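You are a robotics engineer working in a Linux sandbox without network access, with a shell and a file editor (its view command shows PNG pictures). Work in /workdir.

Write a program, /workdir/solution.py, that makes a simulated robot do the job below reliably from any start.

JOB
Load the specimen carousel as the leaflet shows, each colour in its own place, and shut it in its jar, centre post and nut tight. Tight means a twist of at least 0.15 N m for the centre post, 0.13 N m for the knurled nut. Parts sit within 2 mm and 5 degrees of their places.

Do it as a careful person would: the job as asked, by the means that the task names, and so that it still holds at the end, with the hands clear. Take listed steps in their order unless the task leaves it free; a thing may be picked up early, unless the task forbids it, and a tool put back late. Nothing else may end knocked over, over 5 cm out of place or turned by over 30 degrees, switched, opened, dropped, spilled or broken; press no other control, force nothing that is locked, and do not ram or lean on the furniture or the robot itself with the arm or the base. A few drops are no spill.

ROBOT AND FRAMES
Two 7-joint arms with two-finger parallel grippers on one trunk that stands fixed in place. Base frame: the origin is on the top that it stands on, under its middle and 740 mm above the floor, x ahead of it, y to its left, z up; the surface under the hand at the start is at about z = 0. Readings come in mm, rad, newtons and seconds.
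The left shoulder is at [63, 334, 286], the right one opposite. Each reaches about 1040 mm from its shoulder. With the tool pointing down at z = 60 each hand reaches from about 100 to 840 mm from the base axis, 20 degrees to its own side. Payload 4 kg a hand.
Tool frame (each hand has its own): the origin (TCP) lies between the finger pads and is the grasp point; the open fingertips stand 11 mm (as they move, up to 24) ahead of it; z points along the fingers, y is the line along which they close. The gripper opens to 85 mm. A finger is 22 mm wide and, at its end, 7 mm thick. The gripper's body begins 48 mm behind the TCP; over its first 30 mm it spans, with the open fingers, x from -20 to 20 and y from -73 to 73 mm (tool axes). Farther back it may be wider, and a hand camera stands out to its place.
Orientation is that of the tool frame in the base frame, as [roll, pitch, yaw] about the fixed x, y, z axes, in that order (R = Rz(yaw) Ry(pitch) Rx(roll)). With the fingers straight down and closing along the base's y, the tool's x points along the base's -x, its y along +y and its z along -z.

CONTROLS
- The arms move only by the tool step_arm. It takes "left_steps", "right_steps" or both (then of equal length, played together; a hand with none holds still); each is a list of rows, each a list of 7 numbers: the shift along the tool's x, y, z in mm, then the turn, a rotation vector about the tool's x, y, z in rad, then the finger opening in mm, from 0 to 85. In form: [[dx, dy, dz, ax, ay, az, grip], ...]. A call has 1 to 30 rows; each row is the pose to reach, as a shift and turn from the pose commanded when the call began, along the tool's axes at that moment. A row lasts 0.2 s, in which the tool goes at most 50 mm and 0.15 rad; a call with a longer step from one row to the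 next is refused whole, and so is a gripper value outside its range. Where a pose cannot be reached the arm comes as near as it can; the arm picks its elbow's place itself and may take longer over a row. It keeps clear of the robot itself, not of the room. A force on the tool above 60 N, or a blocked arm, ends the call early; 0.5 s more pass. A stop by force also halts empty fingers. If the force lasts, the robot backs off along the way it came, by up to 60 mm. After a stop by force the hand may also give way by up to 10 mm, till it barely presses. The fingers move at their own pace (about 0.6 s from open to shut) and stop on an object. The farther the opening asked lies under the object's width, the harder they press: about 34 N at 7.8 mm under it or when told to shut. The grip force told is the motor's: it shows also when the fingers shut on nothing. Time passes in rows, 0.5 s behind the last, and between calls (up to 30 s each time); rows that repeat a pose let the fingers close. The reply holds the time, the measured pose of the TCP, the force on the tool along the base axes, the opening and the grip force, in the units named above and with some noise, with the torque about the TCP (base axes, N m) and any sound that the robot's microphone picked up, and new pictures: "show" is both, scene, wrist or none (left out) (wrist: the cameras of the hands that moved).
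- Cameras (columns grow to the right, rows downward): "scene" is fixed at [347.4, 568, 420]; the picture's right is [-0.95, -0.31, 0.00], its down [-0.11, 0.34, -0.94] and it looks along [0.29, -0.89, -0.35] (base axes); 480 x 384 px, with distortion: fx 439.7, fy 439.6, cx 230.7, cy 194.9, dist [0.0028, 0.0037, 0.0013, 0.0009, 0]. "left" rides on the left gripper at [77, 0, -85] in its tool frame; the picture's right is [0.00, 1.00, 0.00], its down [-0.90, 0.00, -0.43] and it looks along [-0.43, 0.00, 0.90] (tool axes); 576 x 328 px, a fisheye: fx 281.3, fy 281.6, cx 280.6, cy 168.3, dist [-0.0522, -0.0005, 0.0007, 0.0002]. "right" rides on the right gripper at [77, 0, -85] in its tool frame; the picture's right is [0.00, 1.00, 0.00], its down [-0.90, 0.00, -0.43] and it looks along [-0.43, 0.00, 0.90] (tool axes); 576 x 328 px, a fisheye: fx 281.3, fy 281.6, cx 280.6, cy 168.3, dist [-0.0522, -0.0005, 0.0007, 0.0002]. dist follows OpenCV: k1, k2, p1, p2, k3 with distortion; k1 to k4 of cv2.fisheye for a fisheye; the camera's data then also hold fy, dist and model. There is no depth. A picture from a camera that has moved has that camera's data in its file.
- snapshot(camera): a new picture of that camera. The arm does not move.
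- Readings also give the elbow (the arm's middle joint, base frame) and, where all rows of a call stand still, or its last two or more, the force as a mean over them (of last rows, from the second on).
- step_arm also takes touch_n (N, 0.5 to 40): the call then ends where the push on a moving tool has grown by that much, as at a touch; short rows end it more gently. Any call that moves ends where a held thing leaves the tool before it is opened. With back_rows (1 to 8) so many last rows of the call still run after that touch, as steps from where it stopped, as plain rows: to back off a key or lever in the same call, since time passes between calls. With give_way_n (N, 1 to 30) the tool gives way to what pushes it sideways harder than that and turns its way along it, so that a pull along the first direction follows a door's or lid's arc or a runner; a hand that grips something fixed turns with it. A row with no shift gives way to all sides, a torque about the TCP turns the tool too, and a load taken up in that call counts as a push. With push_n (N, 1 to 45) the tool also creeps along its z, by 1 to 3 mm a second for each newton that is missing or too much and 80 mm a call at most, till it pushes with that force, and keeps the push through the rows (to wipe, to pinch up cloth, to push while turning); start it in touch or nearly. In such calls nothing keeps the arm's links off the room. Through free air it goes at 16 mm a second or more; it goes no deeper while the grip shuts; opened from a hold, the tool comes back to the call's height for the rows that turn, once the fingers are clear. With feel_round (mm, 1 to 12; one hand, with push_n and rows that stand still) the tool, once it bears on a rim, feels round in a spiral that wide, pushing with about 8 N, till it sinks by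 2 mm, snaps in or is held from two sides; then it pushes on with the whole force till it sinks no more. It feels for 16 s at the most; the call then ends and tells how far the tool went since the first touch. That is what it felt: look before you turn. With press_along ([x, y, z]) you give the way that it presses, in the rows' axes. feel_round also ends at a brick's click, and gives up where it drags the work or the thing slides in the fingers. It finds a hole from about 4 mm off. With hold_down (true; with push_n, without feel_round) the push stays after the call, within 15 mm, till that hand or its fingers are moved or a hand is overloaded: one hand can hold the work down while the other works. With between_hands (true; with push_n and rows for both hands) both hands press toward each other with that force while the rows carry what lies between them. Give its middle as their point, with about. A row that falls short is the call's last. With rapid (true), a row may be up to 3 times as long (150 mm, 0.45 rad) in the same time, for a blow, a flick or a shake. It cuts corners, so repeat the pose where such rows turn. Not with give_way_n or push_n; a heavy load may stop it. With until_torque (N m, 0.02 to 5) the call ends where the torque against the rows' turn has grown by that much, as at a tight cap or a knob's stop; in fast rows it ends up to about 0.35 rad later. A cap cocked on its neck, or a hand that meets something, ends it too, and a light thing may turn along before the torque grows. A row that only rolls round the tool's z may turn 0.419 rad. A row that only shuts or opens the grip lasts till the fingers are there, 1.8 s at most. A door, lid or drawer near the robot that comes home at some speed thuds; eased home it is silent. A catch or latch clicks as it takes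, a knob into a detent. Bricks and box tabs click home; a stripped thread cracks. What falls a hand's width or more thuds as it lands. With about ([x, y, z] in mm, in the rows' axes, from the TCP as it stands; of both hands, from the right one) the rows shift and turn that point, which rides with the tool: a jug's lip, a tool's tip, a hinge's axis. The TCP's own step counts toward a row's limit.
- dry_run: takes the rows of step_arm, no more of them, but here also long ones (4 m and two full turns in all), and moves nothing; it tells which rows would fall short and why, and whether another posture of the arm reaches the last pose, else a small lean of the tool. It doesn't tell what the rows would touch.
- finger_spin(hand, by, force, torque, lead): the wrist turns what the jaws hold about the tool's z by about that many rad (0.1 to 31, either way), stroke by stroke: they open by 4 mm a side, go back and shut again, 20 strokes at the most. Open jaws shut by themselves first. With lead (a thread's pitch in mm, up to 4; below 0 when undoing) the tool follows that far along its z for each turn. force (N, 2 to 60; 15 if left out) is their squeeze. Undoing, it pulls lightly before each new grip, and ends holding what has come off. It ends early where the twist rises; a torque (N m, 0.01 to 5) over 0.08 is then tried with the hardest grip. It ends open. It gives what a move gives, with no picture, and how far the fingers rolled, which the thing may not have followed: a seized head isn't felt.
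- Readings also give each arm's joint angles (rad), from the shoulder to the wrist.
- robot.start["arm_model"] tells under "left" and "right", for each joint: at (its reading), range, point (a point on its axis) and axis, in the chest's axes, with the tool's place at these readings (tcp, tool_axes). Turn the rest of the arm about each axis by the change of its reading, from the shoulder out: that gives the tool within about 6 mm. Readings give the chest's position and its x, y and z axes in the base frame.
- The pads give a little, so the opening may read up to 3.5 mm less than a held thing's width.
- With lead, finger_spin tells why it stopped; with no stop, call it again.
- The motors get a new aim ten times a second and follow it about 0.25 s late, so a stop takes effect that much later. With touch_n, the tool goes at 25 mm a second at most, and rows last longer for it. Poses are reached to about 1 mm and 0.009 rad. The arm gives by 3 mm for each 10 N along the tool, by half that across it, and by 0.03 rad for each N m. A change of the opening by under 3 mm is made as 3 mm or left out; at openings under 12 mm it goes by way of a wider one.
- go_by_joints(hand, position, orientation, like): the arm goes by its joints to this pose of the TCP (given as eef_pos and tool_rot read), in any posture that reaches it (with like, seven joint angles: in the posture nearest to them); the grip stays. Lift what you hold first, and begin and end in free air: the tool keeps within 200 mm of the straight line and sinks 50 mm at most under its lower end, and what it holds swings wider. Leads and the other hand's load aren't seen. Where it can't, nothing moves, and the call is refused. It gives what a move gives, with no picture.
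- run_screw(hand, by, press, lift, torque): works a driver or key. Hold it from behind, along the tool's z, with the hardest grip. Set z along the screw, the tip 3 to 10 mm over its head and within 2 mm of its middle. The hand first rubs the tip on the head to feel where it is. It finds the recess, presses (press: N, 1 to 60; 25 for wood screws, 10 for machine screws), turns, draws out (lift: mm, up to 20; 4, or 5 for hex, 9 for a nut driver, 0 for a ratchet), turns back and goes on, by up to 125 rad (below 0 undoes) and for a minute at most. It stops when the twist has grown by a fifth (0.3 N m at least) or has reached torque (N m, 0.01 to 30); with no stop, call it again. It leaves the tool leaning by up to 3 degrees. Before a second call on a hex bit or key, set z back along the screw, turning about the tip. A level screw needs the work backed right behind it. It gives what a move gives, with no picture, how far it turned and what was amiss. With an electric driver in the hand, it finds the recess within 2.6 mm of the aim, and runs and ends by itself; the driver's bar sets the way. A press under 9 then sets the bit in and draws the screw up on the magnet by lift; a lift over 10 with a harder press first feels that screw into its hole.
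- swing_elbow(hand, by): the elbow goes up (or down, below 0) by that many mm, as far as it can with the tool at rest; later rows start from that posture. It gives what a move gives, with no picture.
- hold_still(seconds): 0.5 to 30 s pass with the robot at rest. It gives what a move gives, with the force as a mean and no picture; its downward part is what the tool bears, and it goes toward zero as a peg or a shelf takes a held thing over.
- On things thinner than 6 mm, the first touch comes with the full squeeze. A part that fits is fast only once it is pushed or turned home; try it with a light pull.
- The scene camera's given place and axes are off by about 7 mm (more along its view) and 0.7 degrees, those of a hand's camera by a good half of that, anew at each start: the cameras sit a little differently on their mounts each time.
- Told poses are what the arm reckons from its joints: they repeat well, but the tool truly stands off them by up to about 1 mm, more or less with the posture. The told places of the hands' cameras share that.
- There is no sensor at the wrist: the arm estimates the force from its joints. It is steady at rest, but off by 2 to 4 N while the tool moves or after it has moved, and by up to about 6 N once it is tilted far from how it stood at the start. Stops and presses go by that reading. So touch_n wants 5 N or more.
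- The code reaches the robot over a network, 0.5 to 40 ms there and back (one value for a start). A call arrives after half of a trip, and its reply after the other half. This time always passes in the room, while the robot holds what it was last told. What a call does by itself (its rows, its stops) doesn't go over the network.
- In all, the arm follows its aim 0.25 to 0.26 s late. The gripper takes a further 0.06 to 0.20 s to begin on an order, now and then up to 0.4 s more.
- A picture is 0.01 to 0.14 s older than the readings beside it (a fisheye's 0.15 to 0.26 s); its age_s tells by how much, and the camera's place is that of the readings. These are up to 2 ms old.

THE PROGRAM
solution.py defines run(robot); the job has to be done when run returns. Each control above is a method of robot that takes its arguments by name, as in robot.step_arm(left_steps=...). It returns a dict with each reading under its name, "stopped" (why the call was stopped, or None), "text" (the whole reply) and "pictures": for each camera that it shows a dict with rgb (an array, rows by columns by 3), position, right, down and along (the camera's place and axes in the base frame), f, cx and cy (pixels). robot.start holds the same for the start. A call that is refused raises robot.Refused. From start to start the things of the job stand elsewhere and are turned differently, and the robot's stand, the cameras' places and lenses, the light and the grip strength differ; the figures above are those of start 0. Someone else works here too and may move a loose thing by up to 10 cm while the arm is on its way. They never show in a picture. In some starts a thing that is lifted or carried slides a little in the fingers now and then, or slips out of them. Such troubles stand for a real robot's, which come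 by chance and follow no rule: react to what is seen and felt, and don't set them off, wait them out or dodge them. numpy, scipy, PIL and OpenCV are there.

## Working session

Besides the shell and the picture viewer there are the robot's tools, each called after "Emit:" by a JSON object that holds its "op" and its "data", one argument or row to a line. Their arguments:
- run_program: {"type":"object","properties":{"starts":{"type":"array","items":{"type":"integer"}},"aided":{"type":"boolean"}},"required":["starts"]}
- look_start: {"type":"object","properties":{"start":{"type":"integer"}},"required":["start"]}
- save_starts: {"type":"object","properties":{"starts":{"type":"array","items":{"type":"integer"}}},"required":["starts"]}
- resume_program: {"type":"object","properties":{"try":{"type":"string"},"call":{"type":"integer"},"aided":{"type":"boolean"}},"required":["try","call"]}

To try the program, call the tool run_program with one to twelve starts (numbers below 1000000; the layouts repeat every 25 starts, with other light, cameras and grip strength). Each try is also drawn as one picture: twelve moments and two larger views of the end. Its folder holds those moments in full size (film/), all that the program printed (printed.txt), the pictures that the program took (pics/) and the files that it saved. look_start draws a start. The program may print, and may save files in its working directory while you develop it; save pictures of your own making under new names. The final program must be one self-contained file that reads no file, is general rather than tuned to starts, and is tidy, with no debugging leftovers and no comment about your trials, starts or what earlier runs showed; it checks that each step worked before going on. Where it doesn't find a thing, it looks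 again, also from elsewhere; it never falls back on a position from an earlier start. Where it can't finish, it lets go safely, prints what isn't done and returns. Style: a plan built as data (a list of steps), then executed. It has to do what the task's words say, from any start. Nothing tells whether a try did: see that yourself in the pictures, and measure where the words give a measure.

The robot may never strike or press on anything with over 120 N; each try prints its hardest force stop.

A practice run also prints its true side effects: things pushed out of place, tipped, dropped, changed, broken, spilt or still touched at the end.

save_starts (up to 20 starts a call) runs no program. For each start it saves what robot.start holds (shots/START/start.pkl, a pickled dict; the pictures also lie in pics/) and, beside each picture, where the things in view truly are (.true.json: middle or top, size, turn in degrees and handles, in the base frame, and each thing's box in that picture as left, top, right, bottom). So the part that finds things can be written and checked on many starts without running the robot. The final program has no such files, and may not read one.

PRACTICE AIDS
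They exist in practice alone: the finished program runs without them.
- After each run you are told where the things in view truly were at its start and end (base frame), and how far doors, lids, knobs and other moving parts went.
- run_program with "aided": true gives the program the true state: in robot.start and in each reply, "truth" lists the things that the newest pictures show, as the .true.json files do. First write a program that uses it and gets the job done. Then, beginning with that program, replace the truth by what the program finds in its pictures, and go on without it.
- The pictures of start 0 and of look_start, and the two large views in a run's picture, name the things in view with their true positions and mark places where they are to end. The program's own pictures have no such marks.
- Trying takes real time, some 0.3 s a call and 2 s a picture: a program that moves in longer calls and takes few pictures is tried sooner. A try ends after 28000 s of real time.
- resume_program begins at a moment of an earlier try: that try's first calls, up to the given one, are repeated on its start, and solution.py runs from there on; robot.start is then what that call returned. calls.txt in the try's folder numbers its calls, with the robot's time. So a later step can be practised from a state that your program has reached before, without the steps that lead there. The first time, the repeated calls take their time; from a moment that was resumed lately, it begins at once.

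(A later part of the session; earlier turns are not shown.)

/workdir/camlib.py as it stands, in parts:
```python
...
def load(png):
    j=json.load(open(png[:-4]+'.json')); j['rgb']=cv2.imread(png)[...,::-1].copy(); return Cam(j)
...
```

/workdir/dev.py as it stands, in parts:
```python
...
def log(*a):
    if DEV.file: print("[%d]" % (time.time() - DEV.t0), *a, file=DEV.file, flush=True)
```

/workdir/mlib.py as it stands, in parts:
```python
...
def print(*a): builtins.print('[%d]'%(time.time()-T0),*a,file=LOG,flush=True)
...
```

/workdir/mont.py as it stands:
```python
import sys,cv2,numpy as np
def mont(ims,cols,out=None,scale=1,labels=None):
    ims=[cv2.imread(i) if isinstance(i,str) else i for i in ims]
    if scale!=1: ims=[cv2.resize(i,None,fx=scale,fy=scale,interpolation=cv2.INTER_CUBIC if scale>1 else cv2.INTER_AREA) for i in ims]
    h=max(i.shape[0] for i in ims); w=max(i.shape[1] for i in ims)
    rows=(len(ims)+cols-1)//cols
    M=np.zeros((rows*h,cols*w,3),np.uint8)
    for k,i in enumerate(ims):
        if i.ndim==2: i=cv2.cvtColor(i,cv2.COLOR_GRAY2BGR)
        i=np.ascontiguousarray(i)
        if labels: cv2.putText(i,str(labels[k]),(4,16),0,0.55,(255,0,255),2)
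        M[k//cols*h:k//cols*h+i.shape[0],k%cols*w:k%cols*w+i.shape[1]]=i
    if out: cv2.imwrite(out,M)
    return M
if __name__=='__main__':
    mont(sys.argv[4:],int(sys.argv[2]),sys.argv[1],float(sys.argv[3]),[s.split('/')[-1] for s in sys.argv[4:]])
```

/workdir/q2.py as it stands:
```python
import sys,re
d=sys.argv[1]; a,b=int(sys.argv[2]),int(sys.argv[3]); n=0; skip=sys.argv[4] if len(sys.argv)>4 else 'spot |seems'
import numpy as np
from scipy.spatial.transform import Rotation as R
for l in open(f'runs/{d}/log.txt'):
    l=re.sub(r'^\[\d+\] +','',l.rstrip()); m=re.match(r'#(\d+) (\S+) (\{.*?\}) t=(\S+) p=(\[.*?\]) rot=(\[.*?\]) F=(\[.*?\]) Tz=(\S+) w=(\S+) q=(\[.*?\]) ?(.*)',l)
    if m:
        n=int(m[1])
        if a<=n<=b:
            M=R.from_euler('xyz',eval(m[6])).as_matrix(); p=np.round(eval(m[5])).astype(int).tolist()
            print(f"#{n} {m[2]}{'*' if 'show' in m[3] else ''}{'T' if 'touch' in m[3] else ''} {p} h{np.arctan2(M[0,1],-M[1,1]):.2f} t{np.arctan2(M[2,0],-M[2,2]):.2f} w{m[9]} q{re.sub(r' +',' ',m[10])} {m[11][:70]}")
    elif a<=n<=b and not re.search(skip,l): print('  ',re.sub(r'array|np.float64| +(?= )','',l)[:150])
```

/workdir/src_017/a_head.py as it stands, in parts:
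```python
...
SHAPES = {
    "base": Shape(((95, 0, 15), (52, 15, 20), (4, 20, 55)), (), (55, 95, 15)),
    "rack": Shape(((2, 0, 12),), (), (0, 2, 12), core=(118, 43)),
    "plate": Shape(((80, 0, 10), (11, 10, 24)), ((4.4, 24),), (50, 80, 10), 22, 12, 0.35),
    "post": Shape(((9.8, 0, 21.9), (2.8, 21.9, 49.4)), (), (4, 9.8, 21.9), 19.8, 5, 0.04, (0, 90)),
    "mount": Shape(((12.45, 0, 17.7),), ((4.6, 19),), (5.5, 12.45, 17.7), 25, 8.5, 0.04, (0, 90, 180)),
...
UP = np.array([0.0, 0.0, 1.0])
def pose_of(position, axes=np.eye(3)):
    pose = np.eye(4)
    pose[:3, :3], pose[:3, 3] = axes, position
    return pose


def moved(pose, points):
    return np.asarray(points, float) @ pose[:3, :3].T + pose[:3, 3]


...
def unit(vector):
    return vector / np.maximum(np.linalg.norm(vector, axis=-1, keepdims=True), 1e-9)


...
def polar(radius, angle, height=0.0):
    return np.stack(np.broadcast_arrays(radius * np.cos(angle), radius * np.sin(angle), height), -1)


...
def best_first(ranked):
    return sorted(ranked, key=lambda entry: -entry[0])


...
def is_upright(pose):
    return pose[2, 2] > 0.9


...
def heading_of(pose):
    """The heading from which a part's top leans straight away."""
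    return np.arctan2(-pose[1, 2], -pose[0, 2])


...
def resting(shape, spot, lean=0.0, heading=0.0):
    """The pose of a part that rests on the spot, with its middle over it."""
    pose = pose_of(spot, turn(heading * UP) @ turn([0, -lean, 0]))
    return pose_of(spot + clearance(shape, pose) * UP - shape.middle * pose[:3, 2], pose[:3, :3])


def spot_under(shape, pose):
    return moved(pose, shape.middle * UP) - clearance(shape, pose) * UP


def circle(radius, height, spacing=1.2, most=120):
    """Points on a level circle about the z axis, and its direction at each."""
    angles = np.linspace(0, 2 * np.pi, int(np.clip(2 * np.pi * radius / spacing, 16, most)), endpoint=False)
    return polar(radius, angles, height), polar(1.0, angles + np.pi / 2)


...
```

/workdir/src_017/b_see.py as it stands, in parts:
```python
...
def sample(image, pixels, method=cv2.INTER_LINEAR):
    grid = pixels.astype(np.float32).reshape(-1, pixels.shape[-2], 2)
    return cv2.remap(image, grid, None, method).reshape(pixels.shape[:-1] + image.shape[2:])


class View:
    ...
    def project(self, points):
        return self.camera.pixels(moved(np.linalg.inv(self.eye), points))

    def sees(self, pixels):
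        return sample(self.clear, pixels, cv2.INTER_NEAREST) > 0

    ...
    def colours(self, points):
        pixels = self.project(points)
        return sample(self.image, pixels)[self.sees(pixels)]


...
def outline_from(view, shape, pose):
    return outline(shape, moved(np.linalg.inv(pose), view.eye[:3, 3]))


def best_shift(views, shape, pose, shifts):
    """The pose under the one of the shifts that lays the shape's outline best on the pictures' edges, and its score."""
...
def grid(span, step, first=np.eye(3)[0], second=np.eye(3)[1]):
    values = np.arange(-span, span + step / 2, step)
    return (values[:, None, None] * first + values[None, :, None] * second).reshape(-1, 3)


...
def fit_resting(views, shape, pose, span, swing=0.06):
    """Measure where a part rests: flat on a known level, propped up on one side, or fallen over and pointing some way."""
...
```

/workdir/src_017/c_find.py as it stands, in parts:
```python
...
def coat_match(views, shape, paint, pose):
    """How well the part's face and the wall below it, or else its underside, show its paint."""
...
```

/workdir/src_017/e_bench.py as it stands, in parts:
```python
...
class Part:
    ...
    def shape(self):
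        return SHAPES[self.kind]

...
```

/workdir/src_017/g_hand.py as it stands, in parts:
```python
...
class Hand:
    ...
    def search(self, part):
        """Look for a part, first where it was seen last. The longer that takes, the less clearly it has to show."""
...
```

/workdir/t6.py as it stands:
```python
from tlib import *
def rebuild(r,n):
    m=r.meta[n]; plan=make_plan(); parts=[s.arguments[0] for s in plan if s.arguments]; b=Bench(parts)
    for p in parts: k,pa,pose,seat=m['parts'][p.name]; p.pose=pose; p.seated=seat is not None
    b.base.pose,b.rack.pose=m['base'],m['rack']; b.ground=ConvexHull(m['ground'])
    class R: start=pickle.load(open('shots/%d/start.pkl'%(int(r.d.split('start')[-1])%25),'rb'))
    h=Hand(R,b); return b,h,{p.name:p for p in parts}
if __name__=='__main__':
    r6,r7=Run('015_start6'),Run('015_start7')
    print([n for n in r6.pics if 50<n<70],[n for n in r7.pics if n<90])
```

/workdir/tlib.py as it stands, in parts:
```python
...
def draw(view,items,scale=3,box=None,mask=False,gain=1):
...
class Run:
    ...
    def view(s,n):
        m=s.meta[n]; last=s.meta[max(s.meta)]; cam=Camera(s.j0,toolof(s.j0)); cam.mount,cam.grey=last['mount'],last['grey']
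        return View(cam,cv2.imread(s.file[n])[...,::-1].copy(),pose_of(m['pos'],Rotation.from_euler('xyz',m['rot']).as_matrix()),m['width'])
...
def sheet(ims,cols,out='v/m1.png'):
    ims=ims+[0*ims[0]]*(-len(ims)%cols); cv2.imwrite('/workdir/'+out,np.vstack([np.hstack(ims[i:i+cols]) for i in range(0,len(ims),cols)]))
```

```bash
cd /workdir; python3 q2.py 018_start17 0 9999 | grep -E -A22 "DROP teal" | cut -c1-110| head -40;  python3 q2.py 018_start24 0 9999 | grep -E -A25 "DROP pink" | cut -c1-110 | head -40
```

```text
   DROP teal stub row 13 of 21 [ 610.24 -371.88 91.91]
#145 step[21]* [614, -390, 92] h-0.10 t0.01 w25.3/0 q[-0.49 0.92 -0.74 1.38 0.66 1.09 -0.45] 
   TROUBLE the teal stub slipped out of the fingers
   === STEP put the teal stub in its place
#146 step[2] [614, -391, 122] h-0.10 t0.01 w0.0/28 q[-0.5 0.89 -0.78 1.34 0.64 1.15 -0.44] 
#147 step[7]* [577, -454, 145] h-0.00 t0.44 w14.7/0 q[-0.88 0.65 -0.85 1.91 0.9 0.47 -0.51] 
#148 step[7]* [578, -328, 145] h0.00 t0.44 w14.7/0 q[-0.48 0.56 -0.68 1.97 1. 0.44 -0.91] 
#149 step[7]* [575, -430, 100] h-0.00 t0.44 w14.7/0 q[-0.69 0.66 -0.62 1.99 1.08 0.3 -0.75] 
#150 step[6]* [575, -328, 100] h-0.00 t0.45 w14.7/0 q[-0.31 0.59 -0.44 2.04 1.2 0.26 -1.14] 
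   close 0.48 [ 611. -379. 30.] -1.00
#151 step[6]* [537, -399, 99] h-0.00 t0.40 w14.7/0 q[-0.61 0.59 -0.58 2.09 1.09 0.27 -0.85] 
#152 step[6]* [542, -296, 98] h-0.00 t0.40 w14.7/0 q[-0.23 0.56 -0.44 2.09 1.16 0.3 -1.2 ] 
   close 0.25 [ 571. -351. 30.] -1.00
#153 step[8]* [530, -457, 100] h0.00 t0.43 w14.7/0 q[-0.84 0.62 -0.67 2.08 1.09 0.26 -0.68] 
#154 step[6]* [532, -355, 99] h-0.00 t0.41 w14.7/0 q[-0.42 0.54 -0.47 2.13 1.12 0.24 -1. ] 
   close 0.25 [ 563. -410. 30.] -1.00
#155 step[10]* [712, -524, 120] h0.00 t0.45 w14.7/0 q[-0.78 0.96 -0.85 1.38 0.86 0.7 -0.23] 
#156 step[6]* [712, -412, 120] h0.00 t0.45 w14.7/0 q[-0.58 0.88 -0.76 1.5 0.92 0.62 -0.52] 
   close 0.18 [ 732. -466. 52.] -1.00
#157 step[8]* [528, -361, 100] h0.00 t0.41 w14.7/0 q[-0.45 0.54 -0.48 2.14 1.13 0.23 -1. ] 
#158 step[6]* [533, -259, 99] h-0.00 t0.41 w14.7/0 q[-0.1 0.54 -0.4 2.11 1.19 0.31 -1.32] 
   close 0.16 [ 567. -305. 30.] -1.00
#159 step[12]* [630, -604, 121] h0.00 t0.44 w14.7/0 q[-1.06 0.93 -0.92 1.53 0.85 0.65 -0.09] 
   DROP pink stub row 17 of 25 [ 589.48 -337. 84.45]
#225 step[25]* [598, -355, 84] h-0.03 t-0.00 w25.1/0 q[ 0.4 0.89 0.82 1.49 -0.7 1.07 0.56] 
   TROUBLE the pink stub slipped out of the fingers
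   === STEP put the pink stub in its place
#226 step[2] [598, -355, 115] h-0.03 t0.00 w0.0/28 q[ 0.4 0.84 0.84 1.47 -0.66 1.13 0.52] 
#227 step[7]* [562, -417, 140] h-0.00 t0.45 w14.8/0 q[ 0.17 0.48 0.55 2.04 -1.04 0.43 1.18] 
#228 step[7]* [561, -292, 140] h-0.00 t0.45 w14.8/0 q[ 0.58 0.49 0.65 2.07 -0.91 0.34 0.77] 
#229 step[8]* [552, -422, 93] h-0.00 t0.43 w14.8/0 q[ 0.03 0.56 0.38 2.09 -1.27 0.32 1.45] 
#230 step[6]* [553, -320, 92] h0.00 t0.43 w14.8/0 q[ 0.33 0.55 0.4 2.12 -1.22 0.2 1.15] 
   close 0.49 [ 588. -370. 30.] -1.00
#231 step[5]* [525, -376, 93] h-0.00 t0.39 w14.8/0 q[ 0.17 0.52 0.41 2.16 -1.17 0.27 1.26] 
#232 step[6]* [532, -273, 90] h-0.00 t0.40 w14.8/0 q[ 0.52 0.55 0.5 2.15 -1.15 0.22 0.96] 
   close 0.27 [ 559. -328. 30.] -1.00
#233 step[7]* [503, -429, 93] h0.00 t0.38 w14.8/0 q[-0.01 0.5 0.38 2.18 -1.21 0.31 1.45] 
#234 step[6]* [510, -327, 90] h0.00 t0.37 w14.8/0 q[ 0.35 0.5 0.45 2.2 -1.11 0.24 1.07] 
   close 0.24 [ 539. -379. 30.] -1.00
#235 step[7]* [545, -423, 139] h0.00 t0.45 w14.8/0 q[ 0.14 0.46 0.54 2.08 -1.07 0.42 1.26] 
#236 step[7]* [545, -298, 139] h0.00 t0.45 w14.8/0 q[ 0.59 0.46 0.67 2.12 -0.98 0.32 0.86] 
#237 step[10]* [691, -491, 114] h-0.00 t0.44 w14.8/0 q[ 0.04 0.8 0.6 1.55 -0.99 0.67 1.05] 
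#238 step[6]* [691, -378, 114] h-0.00 t0.45 w14.8/0 q[ 0.29 0.77 0.64 1.64 -0.97 0.58 0.87] 
   close 0.18 [ 712. -436. 52.] -1.00
#239 step[5]* [725, -423, 139] h0.00 t0.45 w14.8/0 q[ 0.2 0.8 0.67 1.46 -0.91 0.72 0.83] 
#240 step[7]* [725, -298, 139] h0.00 t0.44 w14.8/0 q[ 0.48 0.82 0.76 1.49 -0.88 0.68 0.59] 
#241 step[11]* [594, -556, 115] h0.00 t0.44 w14.8/0 q[-0.16 0.67 0.54 1.78 -1.08 0.63 1.4 ] 
#242 step[6]* [594, -443, 115] h0.00 t0.44 w14.8/0 q[ 0.09 0.6 0.53 1.94 -1.11 0.46 1.26] 
   close 0.22 [ 645. -494. 52.] -1.00
```

```bash
cd /workdir; cat > t22.py <<'E'
from t6 import *
ims=[]
for name,ns,pt in (('018_start17',(149,150),(611,-379,32)),('018_start24',(229,230),(588,-370,32))):
    r=Run(name)
    for n in ns:
        v=r.view(n); c=v.project(np.array([pt],float))[0]
        ims.append(draw(v,[],4,(c[0],c[1],45)))
r=Run('018_start19')
L=[n for n in r.pics if n>175][:60]
import re
print(L)
for n,pt in ((185,(451,-348,5)),(186,(451,-348,5))):
    pass
sheet(ims,4)
E
python3 t22.py; python3 q2.py 018_start19 172 240 | cut -c1-100 | grep -E "\*|close|grasp|measure|aside|TROUBLE" | head -60
```

```text
[176, 177, 180, 181, 182, 183, 184, 185, 186, 187, 188, 189, 190, 191, 192, 193, 194, 195, 196, 197, 202, 205, 206, 207, 208, 209, 210, 211, 212, 213, 214, 215, 216, 217, 218, 221, 224, 225, 226, 227, 228, 229, 230, 231, 232, 233, 234, 235, 236, 237, 238, 239, 240, 241, 242, 243, 244, 245, 246, 247]
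#173 step[10]* [596, -533, 64] h-2.07 t0.74 w30.0/0 q[ 0.14 1.13 0.4 1.08 0.31 1.3 -2.11] 
   measure white stub shift [0.86 0.39 0. ] share 0.54 paint 1.00
#176 step[20]* [527, -421, 80] h-0.19 t-0.09 w17.6/32 q[-0.54 0.8 -0.57 1.6 0.47 0.98 -0.38] 
   aside white stub [ 446.57 -338.89 26.54 -1.08 0.73] rest 0.82
#177 step[16]* [446, -339, 48] h-1.08 t0.73 w17.6/32 q[ 1.08 0.91 0.78 2.24 0.62 0.24 -2.22] 
#180 step[4]* [446, -339, 76] h-1.08 t0.73 w26.5/0 q[ 1.1 0.83 0.81 2.25 0.62 0.3 -2.17] 
#181 step[14]* [421, -412, 133] h-0.00 t0.41 w14.4/0 q[-0.85 0.31 -0.63 2.38 0.64 0.13 -0.34] 
#182 step[7]* [426, -286, 132] h0.00 t0.38 w14.4/0 q[ 0.04 0.25 -0.15 2.39 0.69 0.17 -0.84] 
#183 step[7]* [433, -376, 57] h-0.00 t0.23 w14.4/0 q[-0.34 0.52 -0.24 2.29 0.65 0.15 -0.5 ] 
#184 step[6]* [458, -289, 47] h-0.00 t0.25 w14.4/0 q[ 0.07 0.56 -0.08 2.25 0.65 0.12 -0.77] 
   close 0.50 [ 451. -348. 0.] -1.00
#185 step[8]* [564, -442, 87] h-0.00 t0.45 w14.4/0 q[-0.56 0.62 -0.36 2.03 0.68 0.12 -0.36] 
#186 step[6]* [565, -340, 87] h0.00 t0.41 w14.4/0 q[-0.18 0.57 -0.2 2.05 0.68 0.15 -0.62] 
   close 0.34 [ 599. -395. 30.] 0.69
#187 step[9]* [411, -399, 133] h-0.00 t0.39 w14.4/0 q[-0.79 0.28 -0.6 2.4 0.53 0.14 -0.27] 
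#188 step[7]* [418, -274, 131] h-0.00 t0.39 w14.4/0 q[ 0.15 0.24 -0.09 2.41 0.78 0.17 -0.99] 
#189 step[8]* [549, -423, 133] h0.00 t0.44 w14.4/0 q[-0.65 0.51 -0.53 2.04 0.62 0.26 -0.34] 
#190 step[7]* [550, -298, 132] h-0.00 t0.45 w14.4/0 q[-0.07 0.44 -0.2 2.09 0.65 0.21 -0.71] 
#191 step[10]* [689, -500, 108] h0.00 t0.45 w14.4/0 q[-0.65 0.83 -0.56 1.52 0.58 0.49 -0.12] 
#192 step[6]* [689, -386, 108] h0.00 t0.45 w14.4/0 q[-0.37 0.75 -0.41 1.62 0.58 0.41 -0.37] 
   close 0.25 [ 730. -440. 52.] -0.12
#193 step[8]* [533, -482, 86] h0.00 t0.43 w14.4/0 q[-0.74 0.61 -0.45 2.06 0.65 0.14 -0.22] 
#194 step[6]* [535, -380, 86] h0.00 t0.39 w14.4/0 q[-0.32 0.55 -0.24 2.11 0.58 0.13 -0.42] 
   close 0.26 [ 549. -450. 30.] 0.68
#195 step[5]* [511, -448, 87] h0.00 t0.39 w14.4/0 q[-0.63 0.56 -0.39 2.13 0.61 0.14 -0.26] 
#196 step[6]* [518, -345, 85] h-0.00 t0.37 w14.4/0 q[-0.17 0.52 -0.16 2.15 0.53 0.13 -0.48] 
   close 0.32 [ 543. -405. 30.] 1.00
   grasp white stub [ 460.32 -348.22 28.16 -0.03 -0.31] width 18.0 opening 30.0
#197 step[8]* [474, -348, 72] h-0.03 t-0.32 w30.4/0 q[-0.23 0.79 -0.3 1.6 0.22 1.11 -0.18] 
   measure white stub shift [0.05 0.17 0. ] share 0.83 paint 1.00
   aside white stub [ 443.05 -332.39 22.76 -1.08 1.05] rest 1.69
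#202 step[4]* [443, -332, 45] h-1.08 t1.04 w17.6/32 q[ 1.07 1.05 0.45 2.17 1.13 0.67 -2.99] 
#205 step[4]* [443, -332, 67] h-1.08 t1.05 w26.5/0 q[ 1.26 1.08 0.73 2.2 0.86 0.49 -2.68] 
#206 step[16]* [428, -405, 133] h-0.00 t0.40 w14.4/0 q[-0.86 0.34 -0.68 2.37 0.79 0.16 -0.52] 
#207 step[7]* [433, -280, 131] h-0.00 t0.40 w14.4/0 q[ 0. 0.27 -0.22 2.38 0.94 0.17 -1.11] 
#208 step[7]* [432, -378, 57] h-0.00 t0.22 w14.4/0 q[-0.42 0.53 -0.33 2.29 0.83 0.18 -0.67] 
#209 step[6]* [456, -292, 47] h0.00 t0.24 w14.4/0 q[-0.01 0.56 -0.17 2.25 0.93 0.15 -1.03] 
   close 0.51 [ 453. -354. -0.] 0.67
#210 step[8]* [410, -399, 133] h0.00 t0.38 w14.4/0 q[-0.84 0.3 -0.66 2.4 0.63 0.16 -0.36] 
#211 step[7]* [418, -274, 130] h0.00 t0.38 w14.4/0 q[ 0.1 0.25 -0.14 2.4 0.8 0.17 -1. ] 
#212 step[8]* [548, -423, 133] h-0.00 t0.45 w14.4/0 q[-0.67 0.52 -0.56 2.05 0.71 0.26 -0.43] 
#213 step[7]* [549, -298, 134] h-0.00 t0.45 w14.4/0 q[-0.12 0.45 -0.27 2.09 0.74 0.23 -0.8 ] 
#214 step[8]* [519, -450, 87] h-0.00 t0.41 w14.4/0 q[-0.65 0.57 -0.41 2.13 0.77 0.13 -0.41] 
#215 step[6]* [523, -348, 86] h-0.00 t0.37 w14.4/0 q[-0.22 0.53 -0.22 2.14 0.69 0.14 -0.62] 
   close 0.33 [ 551. -403. 30.] 0.68
#216 step[7]* [534, -482, 86] h-0.00 t0.42 w14.4/0 q[-0.76 0.62 -0.48 2.05 0.73 0.17 -0.29] 
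#217 step[6]* [536, -380, 86] h0.00 t0.39 w14.4/0 q[-0.36 0.56 -0.29 2.1 0.73 0.15 -0.56] 
   close 0.29 [ 585. -455. 30.] -0.12
   grasp white stub [ 448.84 -347.42 26.77 -1.01 0. ] width 18.0 opening 30.0
#218 step[11]* [449, -348, 72] h-1.01 t-0.00 w29.6/0 q[-0.2 0.56 -0.21 2.01 0.2 0.59 -1.15] 
   measure white stub shift [-0.62 -1.37 0. ] share 0.43 paint 1.00
   aside white stub [ 448.69 -343.04 26.82 -1.08 0. ] rest 0.82
#221 step[5]* [449, -343, 49] h-1.08 t0.00 w17.9/32 q[-0.15 0.61 -0.15 2.04 0.18 0.51 -1.22] 
#224 step[4]* [448, -343, 72] h-1.08 t0.00 w26.5/0 q[-0.15 0.55 -0.16 2.02 0.16 0.58 -1.2 ] 
#225 step[13]* [428, -405, 133] h-0.00 t0.41 w15.2/0 q[-0.75 0.3 -0.54 2.37 0.45 0.12 -0.18] 
#226 step[7]* [432, -280, 131] h-0.01 t0.40 w15.2/0 q[ 0.26 0.26 0.08 2.39 0.54 0.12 -0.72] 
#227 step[7]* [427, -380, 57] h0.00 t0.23 w15.2/0 q[-0.31 0.51 -0.18 2.31 0.42 0.12 -0.25] 
#228 step[6]* [451, -293, 47] h0.00 t0.23 w15.2/0 q[ 0.07 0.55 -0.05 2.25 0.4 0.12 -0.5 ] 
   close 0.51 [ 451. -345. -0.] -0.14
#229 step[8]* [564, -444, 86] h-0.00 t0.45 w15.2/0 q[-0.52 0.61 -0.31 2.03 0.44 0.11 -0.13] 
```

View /workdir/v/m1.png

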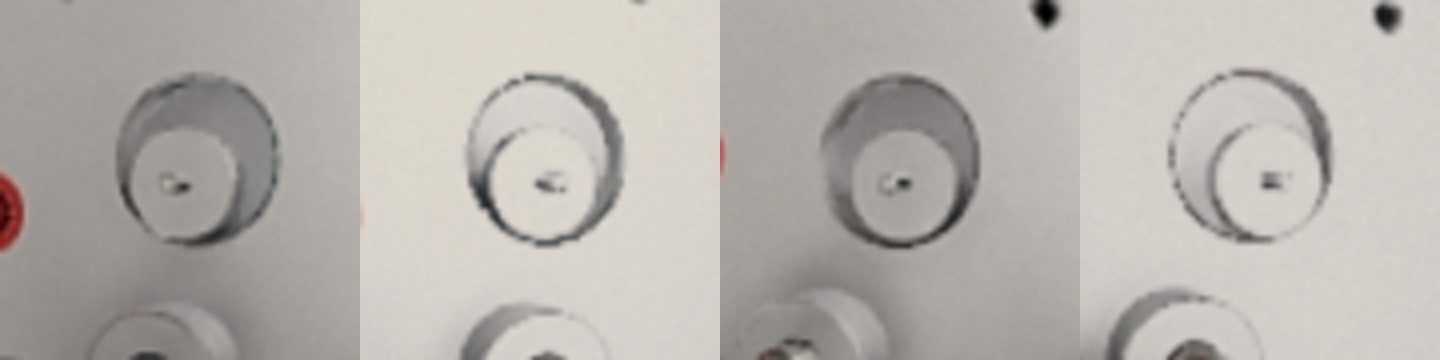

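```bash
cd /workdir; cat > t22.py <<'E'
from t6 import *
ims=[]
r=Run('018_start19')
for n in (180,183,184,197,205,208,209,218,224,227):
    v=r.view(n); c=v.project(np.array([(451,-347,6)],float))[0]
    im=draw(v,[],4,(c[0],c[1],36)); cv2.putText(im,'#%d'%n,(4,16),0,.6,(255,0,255),2); ims.append(im)
sheet(ims,5)
E
python3 t22.py
```

```text
(no output)
```

View /workdir/v/m1.png

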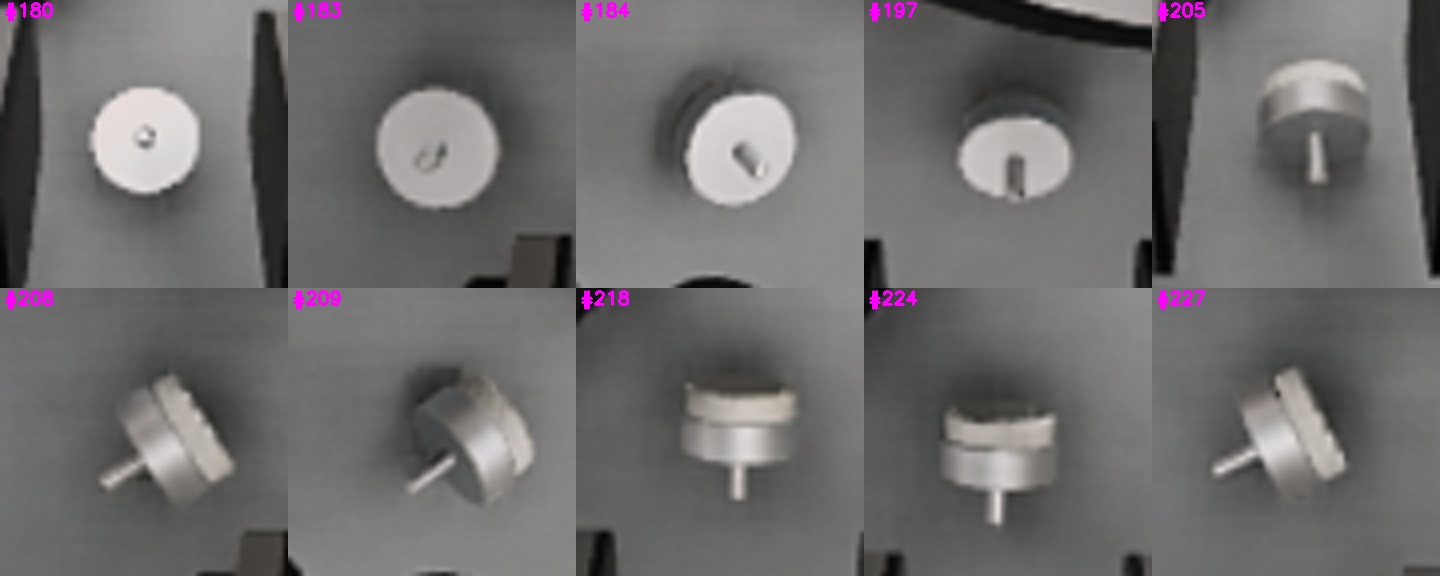

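```bash
cd /workdir; cat > t23.py <<'E'
from t6 import *
r=Run('018_start19'); sh=SHAPES['stub']; ims=[]
for ns,pt in (((183,184),(451,-348,0)),((208,209),(452,-347,0)),((227,228),(451,-345,0))):
    V=[r.view(n) for n in ns]; spot=np.array(pt,float); print(ns)
    for rest in sh.rests:
        H=np.radians(np.arange(0,360,15)) if rest<180 else [0]
        G=[best_shift(V,sh,resting(sh,spot,np.radians(rest),h),grid(4,1)) for h in H]
        for sc,g in best_first((s*coat_match(V,sh,'white',p),p) for p,s in G)[:2]:
            p,share=fit_resting(V,sh,g,.5,.3); ed=lambda q:sum(len(outline_from(v,sh,q)[0]) for v in V)
            print('  rest',rest,'head %.2f'%heading_of(p),'score %.2f share %.2f weight %.2f paint %.2f'%(sc,share,np.sqrt(ed(p)/ed(pose_of(spot))),coat_match(V,sh,'white',p)),spot_under(sh,p).round(1))
        sc,g=best_first((s,p) for p,s in G)[0]; p,share=fit_resting(V,sh,g,.5,.3)
        print('  edge ',rest,'head %.2f'%heading_of(p),'score %.2f share %.2f weight %.2f paint %.2f'%(sc,share,np.sqrt(ed(p)/ed(pose_of(spot))),coat_match(V,sh,'white',p)),spot_under(sh,p).round(1))
        ims.append(draw(V[0],[(sh,p)],4,(None,None,30)))
sheet(ims,3)
E
python3 t23.py
```

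```text
(183, 184)
  rest 47 head -2.22 score 0.49 share 0.37 weight 1.01 paint 1.00 [ 451.5 -349.    -0. ]
  rest 47 head -2.47 score 0.49 share 0.44 weight 1.00 paint 1.00 [ 449.6 -350.1    0. ]
  edge  47 head -2.22 score 0.49 share 0.37 weight 1.01 paint 1.00 [ 451.5 -349.    -0. ]
  rest 97 head -0.01 score 0.39 share 0.37 weight 1.03 paint 1.00 [ 453.  -347.7   -0. ]
  rest 97 head 0.75 score 0.38 share 0.35 weight 1.04 paint 0.99 [ 451.5 -348.9    0. ]
  edge  97 head 0.75 score 0.39 share 0.35 weight 1.04 paint 0.99 [ 451.5 -348.9    0. ]
  rest 180 head -0.00 score 0.51 share 0.53 weight 0.93 paint 1.00 [ 451.1 -348.     0. ]
  edge  180 head -0.00 score 0.51 share 0.53 weight 0.93 paint 1.00 [ 451.1 -348.     0. ]
(208, 209)
  rest 47 head 1.83 score 0.35 share 0.47 weight 1.03 paint 1.00 [ 449.7 -350.5   -0. ]
  rest 47 head 2.40 score 0.35 share 0.43 weight 1.02 paint 1.00 [ 449.8 -351.1   -0. ]
  edge  47 head 0.28 score 0.36 share 0.35 weight 1.06 paint 0.65 [ 449.1 -351.4    0. ]
  rest 97 head 2.09 score 0.39 share 0.55 weight 1.06 paint 0.33 [ 450.5 -351.2   -0. ]
  rest 97 head 2.29 score 0.35 share 0.48 weight 1.08 paint 0.09 [ 450.5 -351.5   -0. ]
  edge  97 head 2.09 score 0.43 share 0.55 weight 1.06 paint 0.33 [ 450.5 -351.2   -0. ]
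  rest 180 head -0.00 score 0.10 share 0.41 weight 0.94 paint 0.37 [ 450.9 -350.7    0. ]
  edge  180 head -0.00 score 0.35 share 0.41 weight 0.94 paint 0.37 [ 450.9 -350.7    0. ]
(227, 228)
  rest 47 head 0.78 score 0.35 share 0.38 weight 1.05 paint 1.00 [ 453.2 -342.4    0. ]
  rest 47 head 1.00 score 0.35 share 0.44 weight 1.04 paint 1.00 [ 453.  -343.    -0.1]
  edge  47 head 0.04 score 0.38 share 0.38 weight 1.07 paint 0.41 [ 450.  -345.8   -0. ]
  rest 97 head 2.09 score 0.42 share 0.57 weight 1.07 paint 0.95 [ 451.5 -345.4   -0.1]
  rest 97 head 1.89 score 0.37 share 0.51 weight 1.07 paint 1.00 [ 451.5 -345.    -0.1]
  edge  97 head 2.09 score 0.42 share 0.57 weight 1.07 paint 0.95 [ 451.5 -345.4   -0.1]
  rest 180 head -0.00 score 0.01 share 0.34 weight 0.94 paint 0.03 [ 453.  -341.1    0. ]
  edge  180 head -0.00 score 0.35 share 0.34 weight 0.94 paint 0.03 [ 453.  -341.1    0. ]
```

```bash
cd /workdir; cat > t24.py <<'E'
from t6 import *
import os
def contrast(view,shape,pose):
    up=is_upright(pose); radius,h=shape.marks[0]; top=shape.drums[0][2]
    h=(max(h,top) if up else 0); hr=top if up else 0
    inner=view.colours(moved(pose,np.concatenate([circle(s*radius,h)[0] for s in (.25,.55)])))
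    outer=view.colours(moved(pose,np.concatenate([circle(radius+s,hr)[0] for s in (2,3.5)])))
    if min(len(inner),len(outer))<8: return np.nan,np.nan
    a,b=np.median(inner,0),np.median(outer,0)
    return np.linalg.norm(a-b)/np.linalg.norm(a+b),a.mean()/b.mean()
rows=[]
for d in sorted(glob.glob('runs/01[5678]_*')):
    if not os.path.exists(d+'/meta.pkl') or not os.path.exists(d+'/pics/000_right.png'): continue
    r=Run(d.split('/')[1]); n=0
    for l in open(d+'/log.txt'):
        m=re.search(r'#(\d+) ',l)
        if m: n=int(m[1])
        m=re.search(r'measure (knurled nut|\w+ mount) shift.*share (\S+) paint (\S+)',l)
        if m and float(m[2])>.42 and n in r.pics and n+1 in r.meta:
            k,pa,pose,_=r.meta[n+1]['parts'][m[1]]
            if pose is None or abs(pose[2,2])<.9: continue
            v=r.view(n); c=contrast(v,SHAPES[k],pose)
            p=v.project(moved(pose,[[0,0,SHAPES[k].middle]]))[0]
            rows.append((m[1],d[5:],n,pose[2,2],*c,draw(v,[],2,(p[0],p[1],36),gain=2 if pa=='black' else 1)))
pickle.dump(rows,open('/tmp/rows.pkl','wb'))
for name in sorted({r[0] for r in rows}):
    for up in (1,0):
        R=[r for r in rows if r[0]==name and (r[3]>0)==up]; print(name,up,len(R),np.sort([r[4] for r in R]).round(2))
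E
python3 t24.py
```

```text
black mount 1 64 [0.04 0.37 0.37 0.4  0.43 0.47 0.47 0.5  0.5  0.5  0.51 0.51 0.52 0.52 0.52 0.52 0.52 0.52 0.53 0.53 0.53 0.53 0.53 0.53 0.53 0.53 0.53 0.54 0.54 0.54 0.54 0.54 0.55 0.55 0.55 0.55 0.56 0.56 0.56
 0.56 0.57 0.57 0.57 0.58 0.58 0.58 0.58 0.58 0.58 0.59 0.6  0.61 0.61 0.61 0.62 0.62 0.62 0.63 0.64 0.64 0.64 0.65 0.65 0.68]
black mount 0 2 [0.   0.03]
green mount 1 59 [0.01 0.26 0.27 0.27 0.28 0.28 0.28 0.29 0.29 0.29 0.3  0.32 0.33 0.33 0.33 0.34 0.34 0.34 0.35 0.35 0.35 0.35 0.35 0.35 0.36 0.36 0.36 0.36 0.36 0.36 0.36 0.37 0.37 0.37 0.37 0.37 0.37 0.37 0.38
 0.38 0.38 0.38 0.38 0.38 0.38 0.38 0.39 0.39 0.39 0.4  0.4  0.4  0.4  0.4  0.41 0.42 0.42 0.42 0.46]
green mount 0 1 [0.01]
knurled nut 1 42 [0.   0.   0.   0.   0.   0.   0.   0.   0.   0.   0.   0.   0.   0.01 0.01 0.01 0.01 0.01 0.01 0.01 0.01 0.01 0.01 0.01 0.01 0.01 0.01 0.01 0.01 0.01 0.01 0.01 0.01 0.02 0.02 0.02 0.02 0.03 0.94
 0.98 0.98 0.99]
knurled nut 0 3 [0.86 0.89 0.93]
red mount 1 47 [0.01 0.34 0.34 0.34 0.34 0.35 0.35 0.35 0.35 0.35 0.35 0.35 0.35 0.35 0.36 0.36 0.36 0.36 0.36 0.36 0.36 0.36 0.36 0.37 0.37 0.37 0.37 0.37 0.37 0.37 0.37 0.37 0.38 0.38 0.38 0.38 0.39 0.39 0.39
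 0.39 0.4  0.42 0.42 0.43 0.43 0.44 0.49]
red mount 0 0 []
```

```bash
cd /workdir; cat > t25.py <<'E'
from tlib import *
rows=pickle.load(open('/tmp/rows.pkl','rb')); ims=[]
odd=[r for r in rows if ('mount' in r[0] and (r[4]<.27)) or ('nut' in r[0] and r[4]>.025)]
for r in odd:
    im=r[-1].copy(); cv2.putText(im,'%s#%d'%(r[1][:3]+r[1][9:],r[2]),(2,12),0,.45,(255,0,255),1); cv2.putText(im,'%.0f %.2f'%(r[3],r[4]),(2,138),0,.45,(255,0,255),1); ims.append(im)
sheet(ims,8)
E
python3 t25.py
```

```text
(no output)
```

View /workdir/v/m1.png

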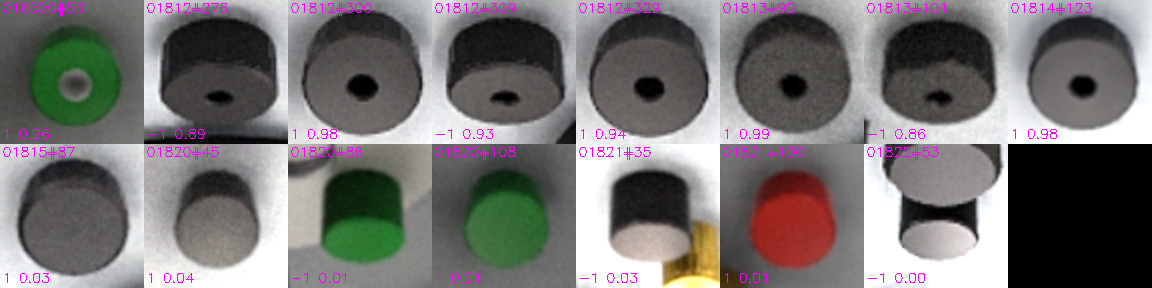

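```bash
cd /workdir; cat > t24.py <<'E'
from t6 import *
import os
def contrast(view,shape,pose):
    eye=moved(np.linalg.inv(pose),view.eye[:3,3]); radius=shape.marks[-1][0]
    height=shape.top*(eye[2]>shape.middle); facing=abs(unit(eye-height*UP)[2])
    angles=np.linspace(0,2*np.pi,48,endpoint=False).reshape(6,8)
    px=view.project(moved(pose,polar(radius+np.array([-1.4,1.1])[:,None,None],angles,height)))
    a,b=sample(view.image,px).mean(2)
    return np.median(np.linalg.norm(a-b,axis=1)/np.linalg.norm(a+b,axis=1)),facing,(height>0)==(shape.marks[-1][1]>0),view.sees(px).all()
rows=[]
for d in sorted(glob.glob('runs/01[45678]_*')):
    if not os.path.exists(d+'/meta.pkl') or not os.path.exists(d+'/pics/000_right.png'): continue
    r=Run(d.split('/')[1]); n=0
    for l in open(d+'/log.txt'):
        m=re.search(r'#(\d+) ',l)
        if m: n=int(m[1])
        m=re.search(r"measure (knurled nut|\w+ mount|\w+ mount's collar) shift.*share (\S+) paint (\S+)",l)
        if m and float(m[2])>.42 and float(m[3])>.3 and n in r.pics and n+1 in r.meta:
            k,pa,pose,_=r.meta[n+1]['parts'][m[1]]
            if pose is None: continue
            v=r.view(n); c=contrast(v,SHAPES[k],pose)
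            p=v.project(moved(pose,[[0,0,SHAPES[k].middle]]))[0]
            rows.append((k,d[5:],n,pose[2,2],*c,draw(v,[],2,(p[0],p[1],36),gain=2 if pa=='black' else 1)))
pickle.dump(rows,open('/tmp/rows.pkl','wb'))
for name in sorted({r[0] for r in rows}):
    R=[r for r in rows if r[0]==name and r[3]>.9 and r[7]]; c=np.sort([r[4] for r in R]); print(name,'upright',len(R),c[:8].round(2),c[-12:].round(2))
    print('  other',[(round(r[3],1).item(),round(float(r[4]),2),round(r[5].item(),2),int(r[6]),int(r[7])) for r in rows if r[0]==name and r[3]<.9])
ims=[]
C=sorted([r for r in rows if r[0]=='collar' and r[3]>.9],key=lambda r:-r[4])[:6]
for r in [r for r in rows if abs(r[3])<.9 or (r[0]=='collar' and r[3]<0)][:34]+C:
    im=r[-1].copy(); cv2.putText(im,'%s#%d'%(r[1][:3]+r[1][9:],r[2]),(2,12),0,.45,(255,0,255),1); cv2.putText(im,'%.0f c%.2f f%.2f m%d'%(r[3],r[4],r[5],r[6]),(2,138),0,.42,(0,255,255),1); ims.append(im)
sheet(ims,10)
E
python3 t24.py
```

```text
collar upright 181 [0.01 0.01 0.01 0.01 0.01 0.01 0.01 0.01] [0.04 0.04 0.04 0.04 0.04 0.04 0.05 0.06 0.06 0.07 0.07 0.08]
  other [(-1.0, 0.26, 0.63, 1, 1), (0.0, 0.1, 0.87, 0, 1), (0.0, 0.06, 0.04, 0, 1)]
mount upright 170 [0.01 0.01 0.01 0.25 0.27 0.28 0.28 0.28] [0.61 0.61 0.61 0.61 0.63 0.63 0.63 0.63 0.63 0.64 0.64 0.68]
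  other [(-0.0, 0.12, 0.24, 0, 1), (-0.0, 0.45, 0.42, 1, 1), (-0.0, 0.73, 0.76, 1, 1), (0.0, 0.02, 0.35, 1, 1), (-0.0, 0.52, 0.43, 1, 1), (-0.0, 0.77, 0.83, 1, 1), (-1.0, 0.01, 0.52, 0, 1), (0.0, 0.01, 0.53, 1, 1), (-1.0, 0.02, 0.5, 0, 1), (-0.0, 0.69, 0.79, 1, 1), (0.0, 0.04, 0.02, 1, 1), (0.0, 0.02, 0.16, 1, 1), (-0.0, 0.01, 0.43, 0, 1), (-0.0, 0.01, 0.41, 1, 1), (-0.0, 0.03, 0.83, 1, 1), (-1.0, 0.03, 0.53, 0, 1), (-0.0, 0.76, 0.75, 1, 1), (0.0, 0.19, 0.42, 1, 1), (0.0, 0.55, 0.82, 1, 1)]
nut upright 42 [0.   0.01 0.01 0.01 0.01 0.01 0.01 0.01] [0.01 0.01 0.01 0.01 0.01 0.02 0.02 0.02 0.95 0.96 0.96 0.98]
  other [(0.0, 0.2, 0.47, 1, 1), (0.0, 0.24, 0.44, 1, 1), (0.0, 0.33, 0.16, 1, 1), (-0.0, 0.01, 0.87, 0, 1), (-1.0, 0.84, 0.51, 1, 1), (0.0, 0.83, 0.87, 0, 1), (-1.0, 0.87, 0.51, 1, 1), (0.0, 0.76, 0.52, 0, 1), (0.0, 0.84, 0.86, 0, 1), (-1.0, 0.79, 0.53, 1, 1), (0.0, 0.05, 0.8, 0, 1), (-0.0, 0.02, 0.81, 0, 1), (-0.0, 0.04, 0.86, 0, 1)]
```

View /workdir/v/m1.png

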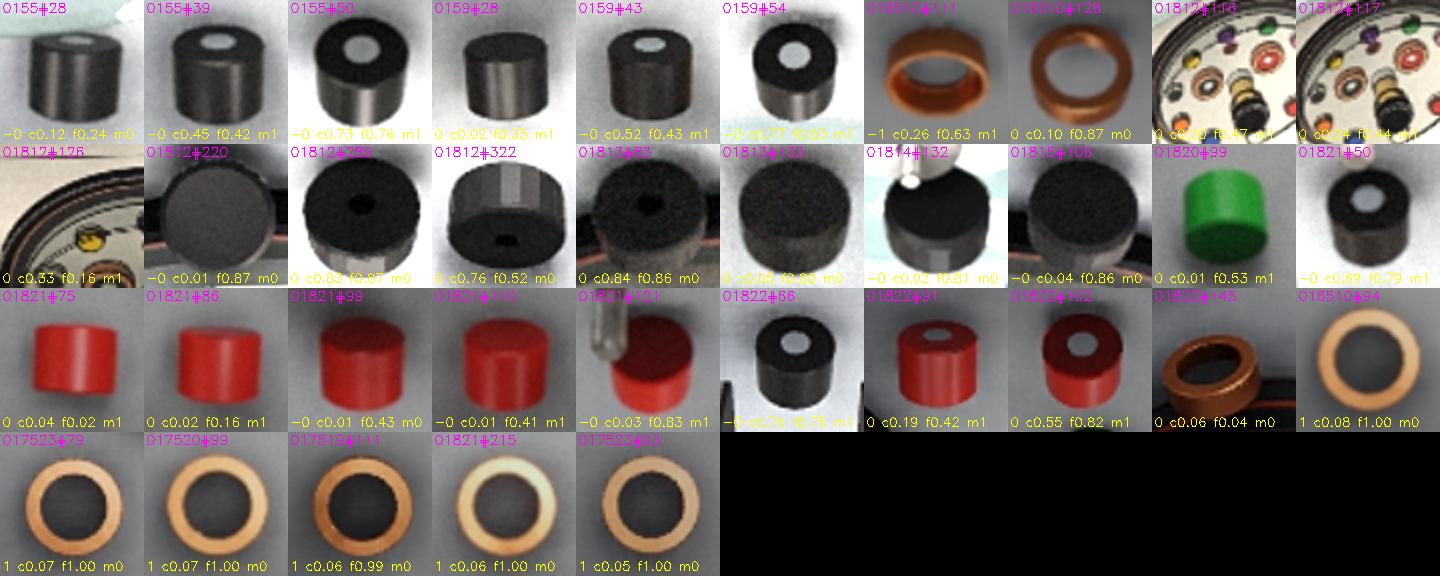

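```bash
cd /workdir; python3 q2.py 018_start12 60 140 "spot " | cut -c1-120 | sed 's/ q\[.*\]//' | grep -v -E "^#[0-9]+ step\[[0-9]+\]\* .* w1[45]\.[0-9]/0" | head -90; python3 - <<'E'
import pickle,numpy as np
m=pickle.load(open('/workdir/runs/018_start12/meta.pkl','rb')); print(np.round(m[116]['ground']).astype(int).tolist()[:40])
E
```

```text
#60 step[2] [595, -360, 101] h-0.06 t0.00 w0.0/24 
   seems centre post 0.89 [ 641.6 -384.33 -0.01] -0.00
   close 0.81 [ 642. -384. 0.] 0.01
   grasp centre post [ 643.86 -387.36 28.31 -1. 0. ] width 19.8 opening 31.8
#65 step[12]* [644, -387, 73] h-1.00 t0.00 w32.0/0 
   measure centre post shift [-1.13 -1.36 0. ] share 0.75 paint 1.00
#66 step[10]T [644, -388, 28] h-0.98 t-0.01 w32.0/0 
#67 step[1] [644, -388, 28] h-0.97 t-0.01 w19.5/31 
   aside centre post [ 637.79 -373.86 28.33 0.62 0. ] rest 1.57
#68 step[15]* [638, -374, 50] h0.62 t0.00 w19.5/32 
#69 step[10]T [638, -374, 28] h0.63 t0.00 w19.5/32 stopped in row 10 (right hand):
   lower centre post [ 0.01 0.26 -0.33] comp [ 0.07 -0.12]
#70 step[1] [638, -374, 28] h0.63 t0.00 w28.9/0 
#71 step[4]* [638, -374, 74] h0.63 t0.00 w28.9/0 
   seems centre post 0.78 [ 634.72 -375.86 -0.1 ] -0.00
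   close 0.84 [ 634. -376. -0.] -0.02
   grasp centre post [ 643.11 -370.6 27.87 0.55 -0.42] width 19.8 opening 31.8
#76 step[12]* [658, -361, 69] h0.56 t-0.42 w31.6/0 
   measure centre post shift [ 0.67 -0.21 0. ] share 0.70 paint 1.00
#77 step[9]T [643, -370, 28] h0.60 t-0.42 w31.6/0 
#78 step[1] [643, -370, 28] h0.60 t-0.42 w19.5/32 
   aside centre post [ 654.29 -348.87 22.83 -1.1 1.05] rest 0.00
#79 step[16] [652, -352, 48] h-0.80 t0.79 w19.5/32 
#80 swin[0] [652, -353, 48] h-0.80 t0.79 w19.5/32 right hand out of reach, approac
#81 step[5]* [654, -349, 45] h-1.10 t1.05 w19.5/32 
#82 step[10]T [655, -349, 24] h-1.10 t1.05 w19.5/32 stopped in row 10 (right hand)
   lower centre post [ 0.81 -0.33 1.47] comp [ 0.29 -0.05]
#83 step[1] [655, -348, 24] h-1.10 t1.05 w28.1/0 
#84 step[4]* [654, -348, 69] h-1.10 t1.05 w28.1/0 
   grasp centre post [ 662.94 -364.46 29.39 -0.05 0. ] width 19.8 opening 31.8
#85 step[14]* [663, -364, 74] h-0.05 t-0.01 w32.0/0 
   measure centre post shift [-0.74 1.67 0. ] share 0.88 paint 1.00
#86 step[10]T [662, -363, 29] h-0.05 t-0.00 w32.0/0 
#87 step[1] [662, -363, 30] h-0.05 t-0.00 w19.5/32 
#88 step[1] [662, -363, 49] h-0.05 t-0.01 w19.5/32 
#89 swin[0] [662, -363, 50] h-0.05 t-0.00 w19.5/31 right hand out of reach, appr
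#90 step[13]* [513, -394, 100] h-0.13 t-0.01 w19.5/32 
   hold centre post [-0.13 0. 29.5 ] shift [-0.19 0.19 -0. ] 0.79 free [-0.16 0.19 0.01] [ 0. 0.07 -0. ] 0.81
   carousel [ 512.07 -393.87 -0.32] 50.4 shift [-0.05 0.23 -0.32] share 0.99
   hole None
#91 step[11]T [512, -394, 79] h-0.13 t-0.01 w19.5/31 stopped in row 11 (right h
   lower centre post [-0.2 -0.37 0.62] comp [-0.27 0.28]
#92 fing[0] [512, -393, 75] h2.48 t0.00 w29.6/0 fingers rolled: 16.232 strokes:
#93 fing[0] [512, -394, 74] h-2.74 t-0.02 w29.6/0 fingers rolled: 8.866 strokes
#94 step[1] [512, -394, 74] h-2.74 t-0.02 w29.6/0 
#95 step[4]* [512, -393, 119] h-2.74 t-0.02 w29.6/0 
   === STEP put the lid in its place
   grasp lid [ 744.92 -545.66 78.9 -0.47 0.1 ] width 28.0 opening 40.0
#96 step[20]* [740, -544, 123] h-0.48 t0.10 w40.6/0 
   measure lid shift [-0.68 0.43 0. ] share 0.81 paint 1.00
#97 step[9]T [744, -545, 78] h-0.48 t0.10 w40.6/0 
#98 step[1] [744, -545, 79] h-0.47 t0.10 w28.5/32 
#99 step[21]* [511, -394, 140] h-0.13 t0.11 w28.5/32 
   hold lid [-7.33 -0. 78.36] shift [-0.15 0.59 -0. ] 0.64 free [-0.64 0.43 -0.26] [-0. -0.87 0. ] 0.71
   carousel [ 511.78 -393.79 -0.17] 50.4 shift [-0.28 0.08 0.15] share 0.87
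   hole None
#100 step[21]T [512, -394, 95] h-0.13 t0.11 w28.5/32 stopped in row 21 (right han
   lower lid [ 0.36 -0.48 0.26] comp [ 0.53 -0.05]
#101 step[1] [512, -394, 95] h-0.13 t0.11 w36.7/0 
#102 step[4]* [512, -394, 140] h-0.13 t0.11 w36.7/0 
   left lid [ 0.34 -0.11 0. ] share 0.62
   === STEP screw the knurled nut tight
   grasp knurled nut [ 617.59 -163.93 26.53 0.29 0. ] width 32.0 opening 44.0
#103 step[11]* [618, -163, 72] h0.29 t0.00 w44.1/0 
   measure knurled nut shift [-0.6 -0.58 0. ] share 0.91 paint 1.00
#104 step[10]T [617, -164, 26] h0.29 t0.00 w44.1/0 
#105 step[1] [617, -164, 27] h0.29 t-0.00 w31.6/32 
   DROP knurled nut row 9 of 19 [ 549.38 -310.3 106.66]
#106 step[19]* [542, -326, 109] h-0.01 t0.00 w38.2/0 
   TROUBLE the knurled nut slipped out of the fingers
   === STEP screw the knurled nut tight
#107 step[2] [542, -326, 139] h-0.01 t-0.01 w0.0/26 
   seems knurled nut 0.68 [ 450.48 -445.05 67.83] 0.00
   close 0.46 [ 449. -441. 68.] -0.00
   seems knurled nut 0.66 [ 434.18 -440.99 67.83] 0.02
   close 0.50 [ 434. -437. 68.] -0.00
   seems knurled nut 0.66 [ 436.03 -449.92 67.83] -1.00
   seems knurled nut 0.66 [ 451.03 -444.23 67.82] -0.00
   seems knurled nut 0.65 [ 443.54 -438.7 67.83] 0.00
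   seems knurled nut 0.63 [ 460.25 -470.24 67.83] 1.00
   close 0.58 [ 457. -475. 68.] 0.00
   grasp knurled nut [ 457.18 -475.31 101.38 0.31 0. ] width 32.0 opening 44.0
#116 step[7]* [458, -475, 146] h0.32 t0.00 w44.1/0 
   measure knurled nut shift [-5.53 -5.83 0. ] share 0.52 paint 0.36
   grasp knurled nut [ 451.61 -481.02 101.41 0.3 0. ] width 32.0 opening 44.0
#117 step[4]* [452, -480, 146] h0.30 t-0.01 w44.1/0 
   measure knurled nut shift [-0.85 -2. 0. ] share 0.49 paint 0.84
#118 step[10]T [451, -483, 101] h0.28 t-0.01 w44.1/0 
#119 step[1] [451, -483, 101] h0.28 t-0.01 w0.0/26 
#120 step[1] [451, -483, 101] h0.28 t-0.01 w44.9/0 
[[226, -201], [444, -460], [459, -473], [707, -627], [726, -634], [746, -636], [766, -634], [785, -627], [802, -616], [816, -602], [934, -425], [935, -419], [934, -413], [931, -409], [886, -343], [825, -282], [583, -66], [435, 60], [432, 62], [428, 62], [425, 62], [422, 60], [239, -92], [226, -107], [216, -124], [211, -144], [211, -164], [216, -183]]
```

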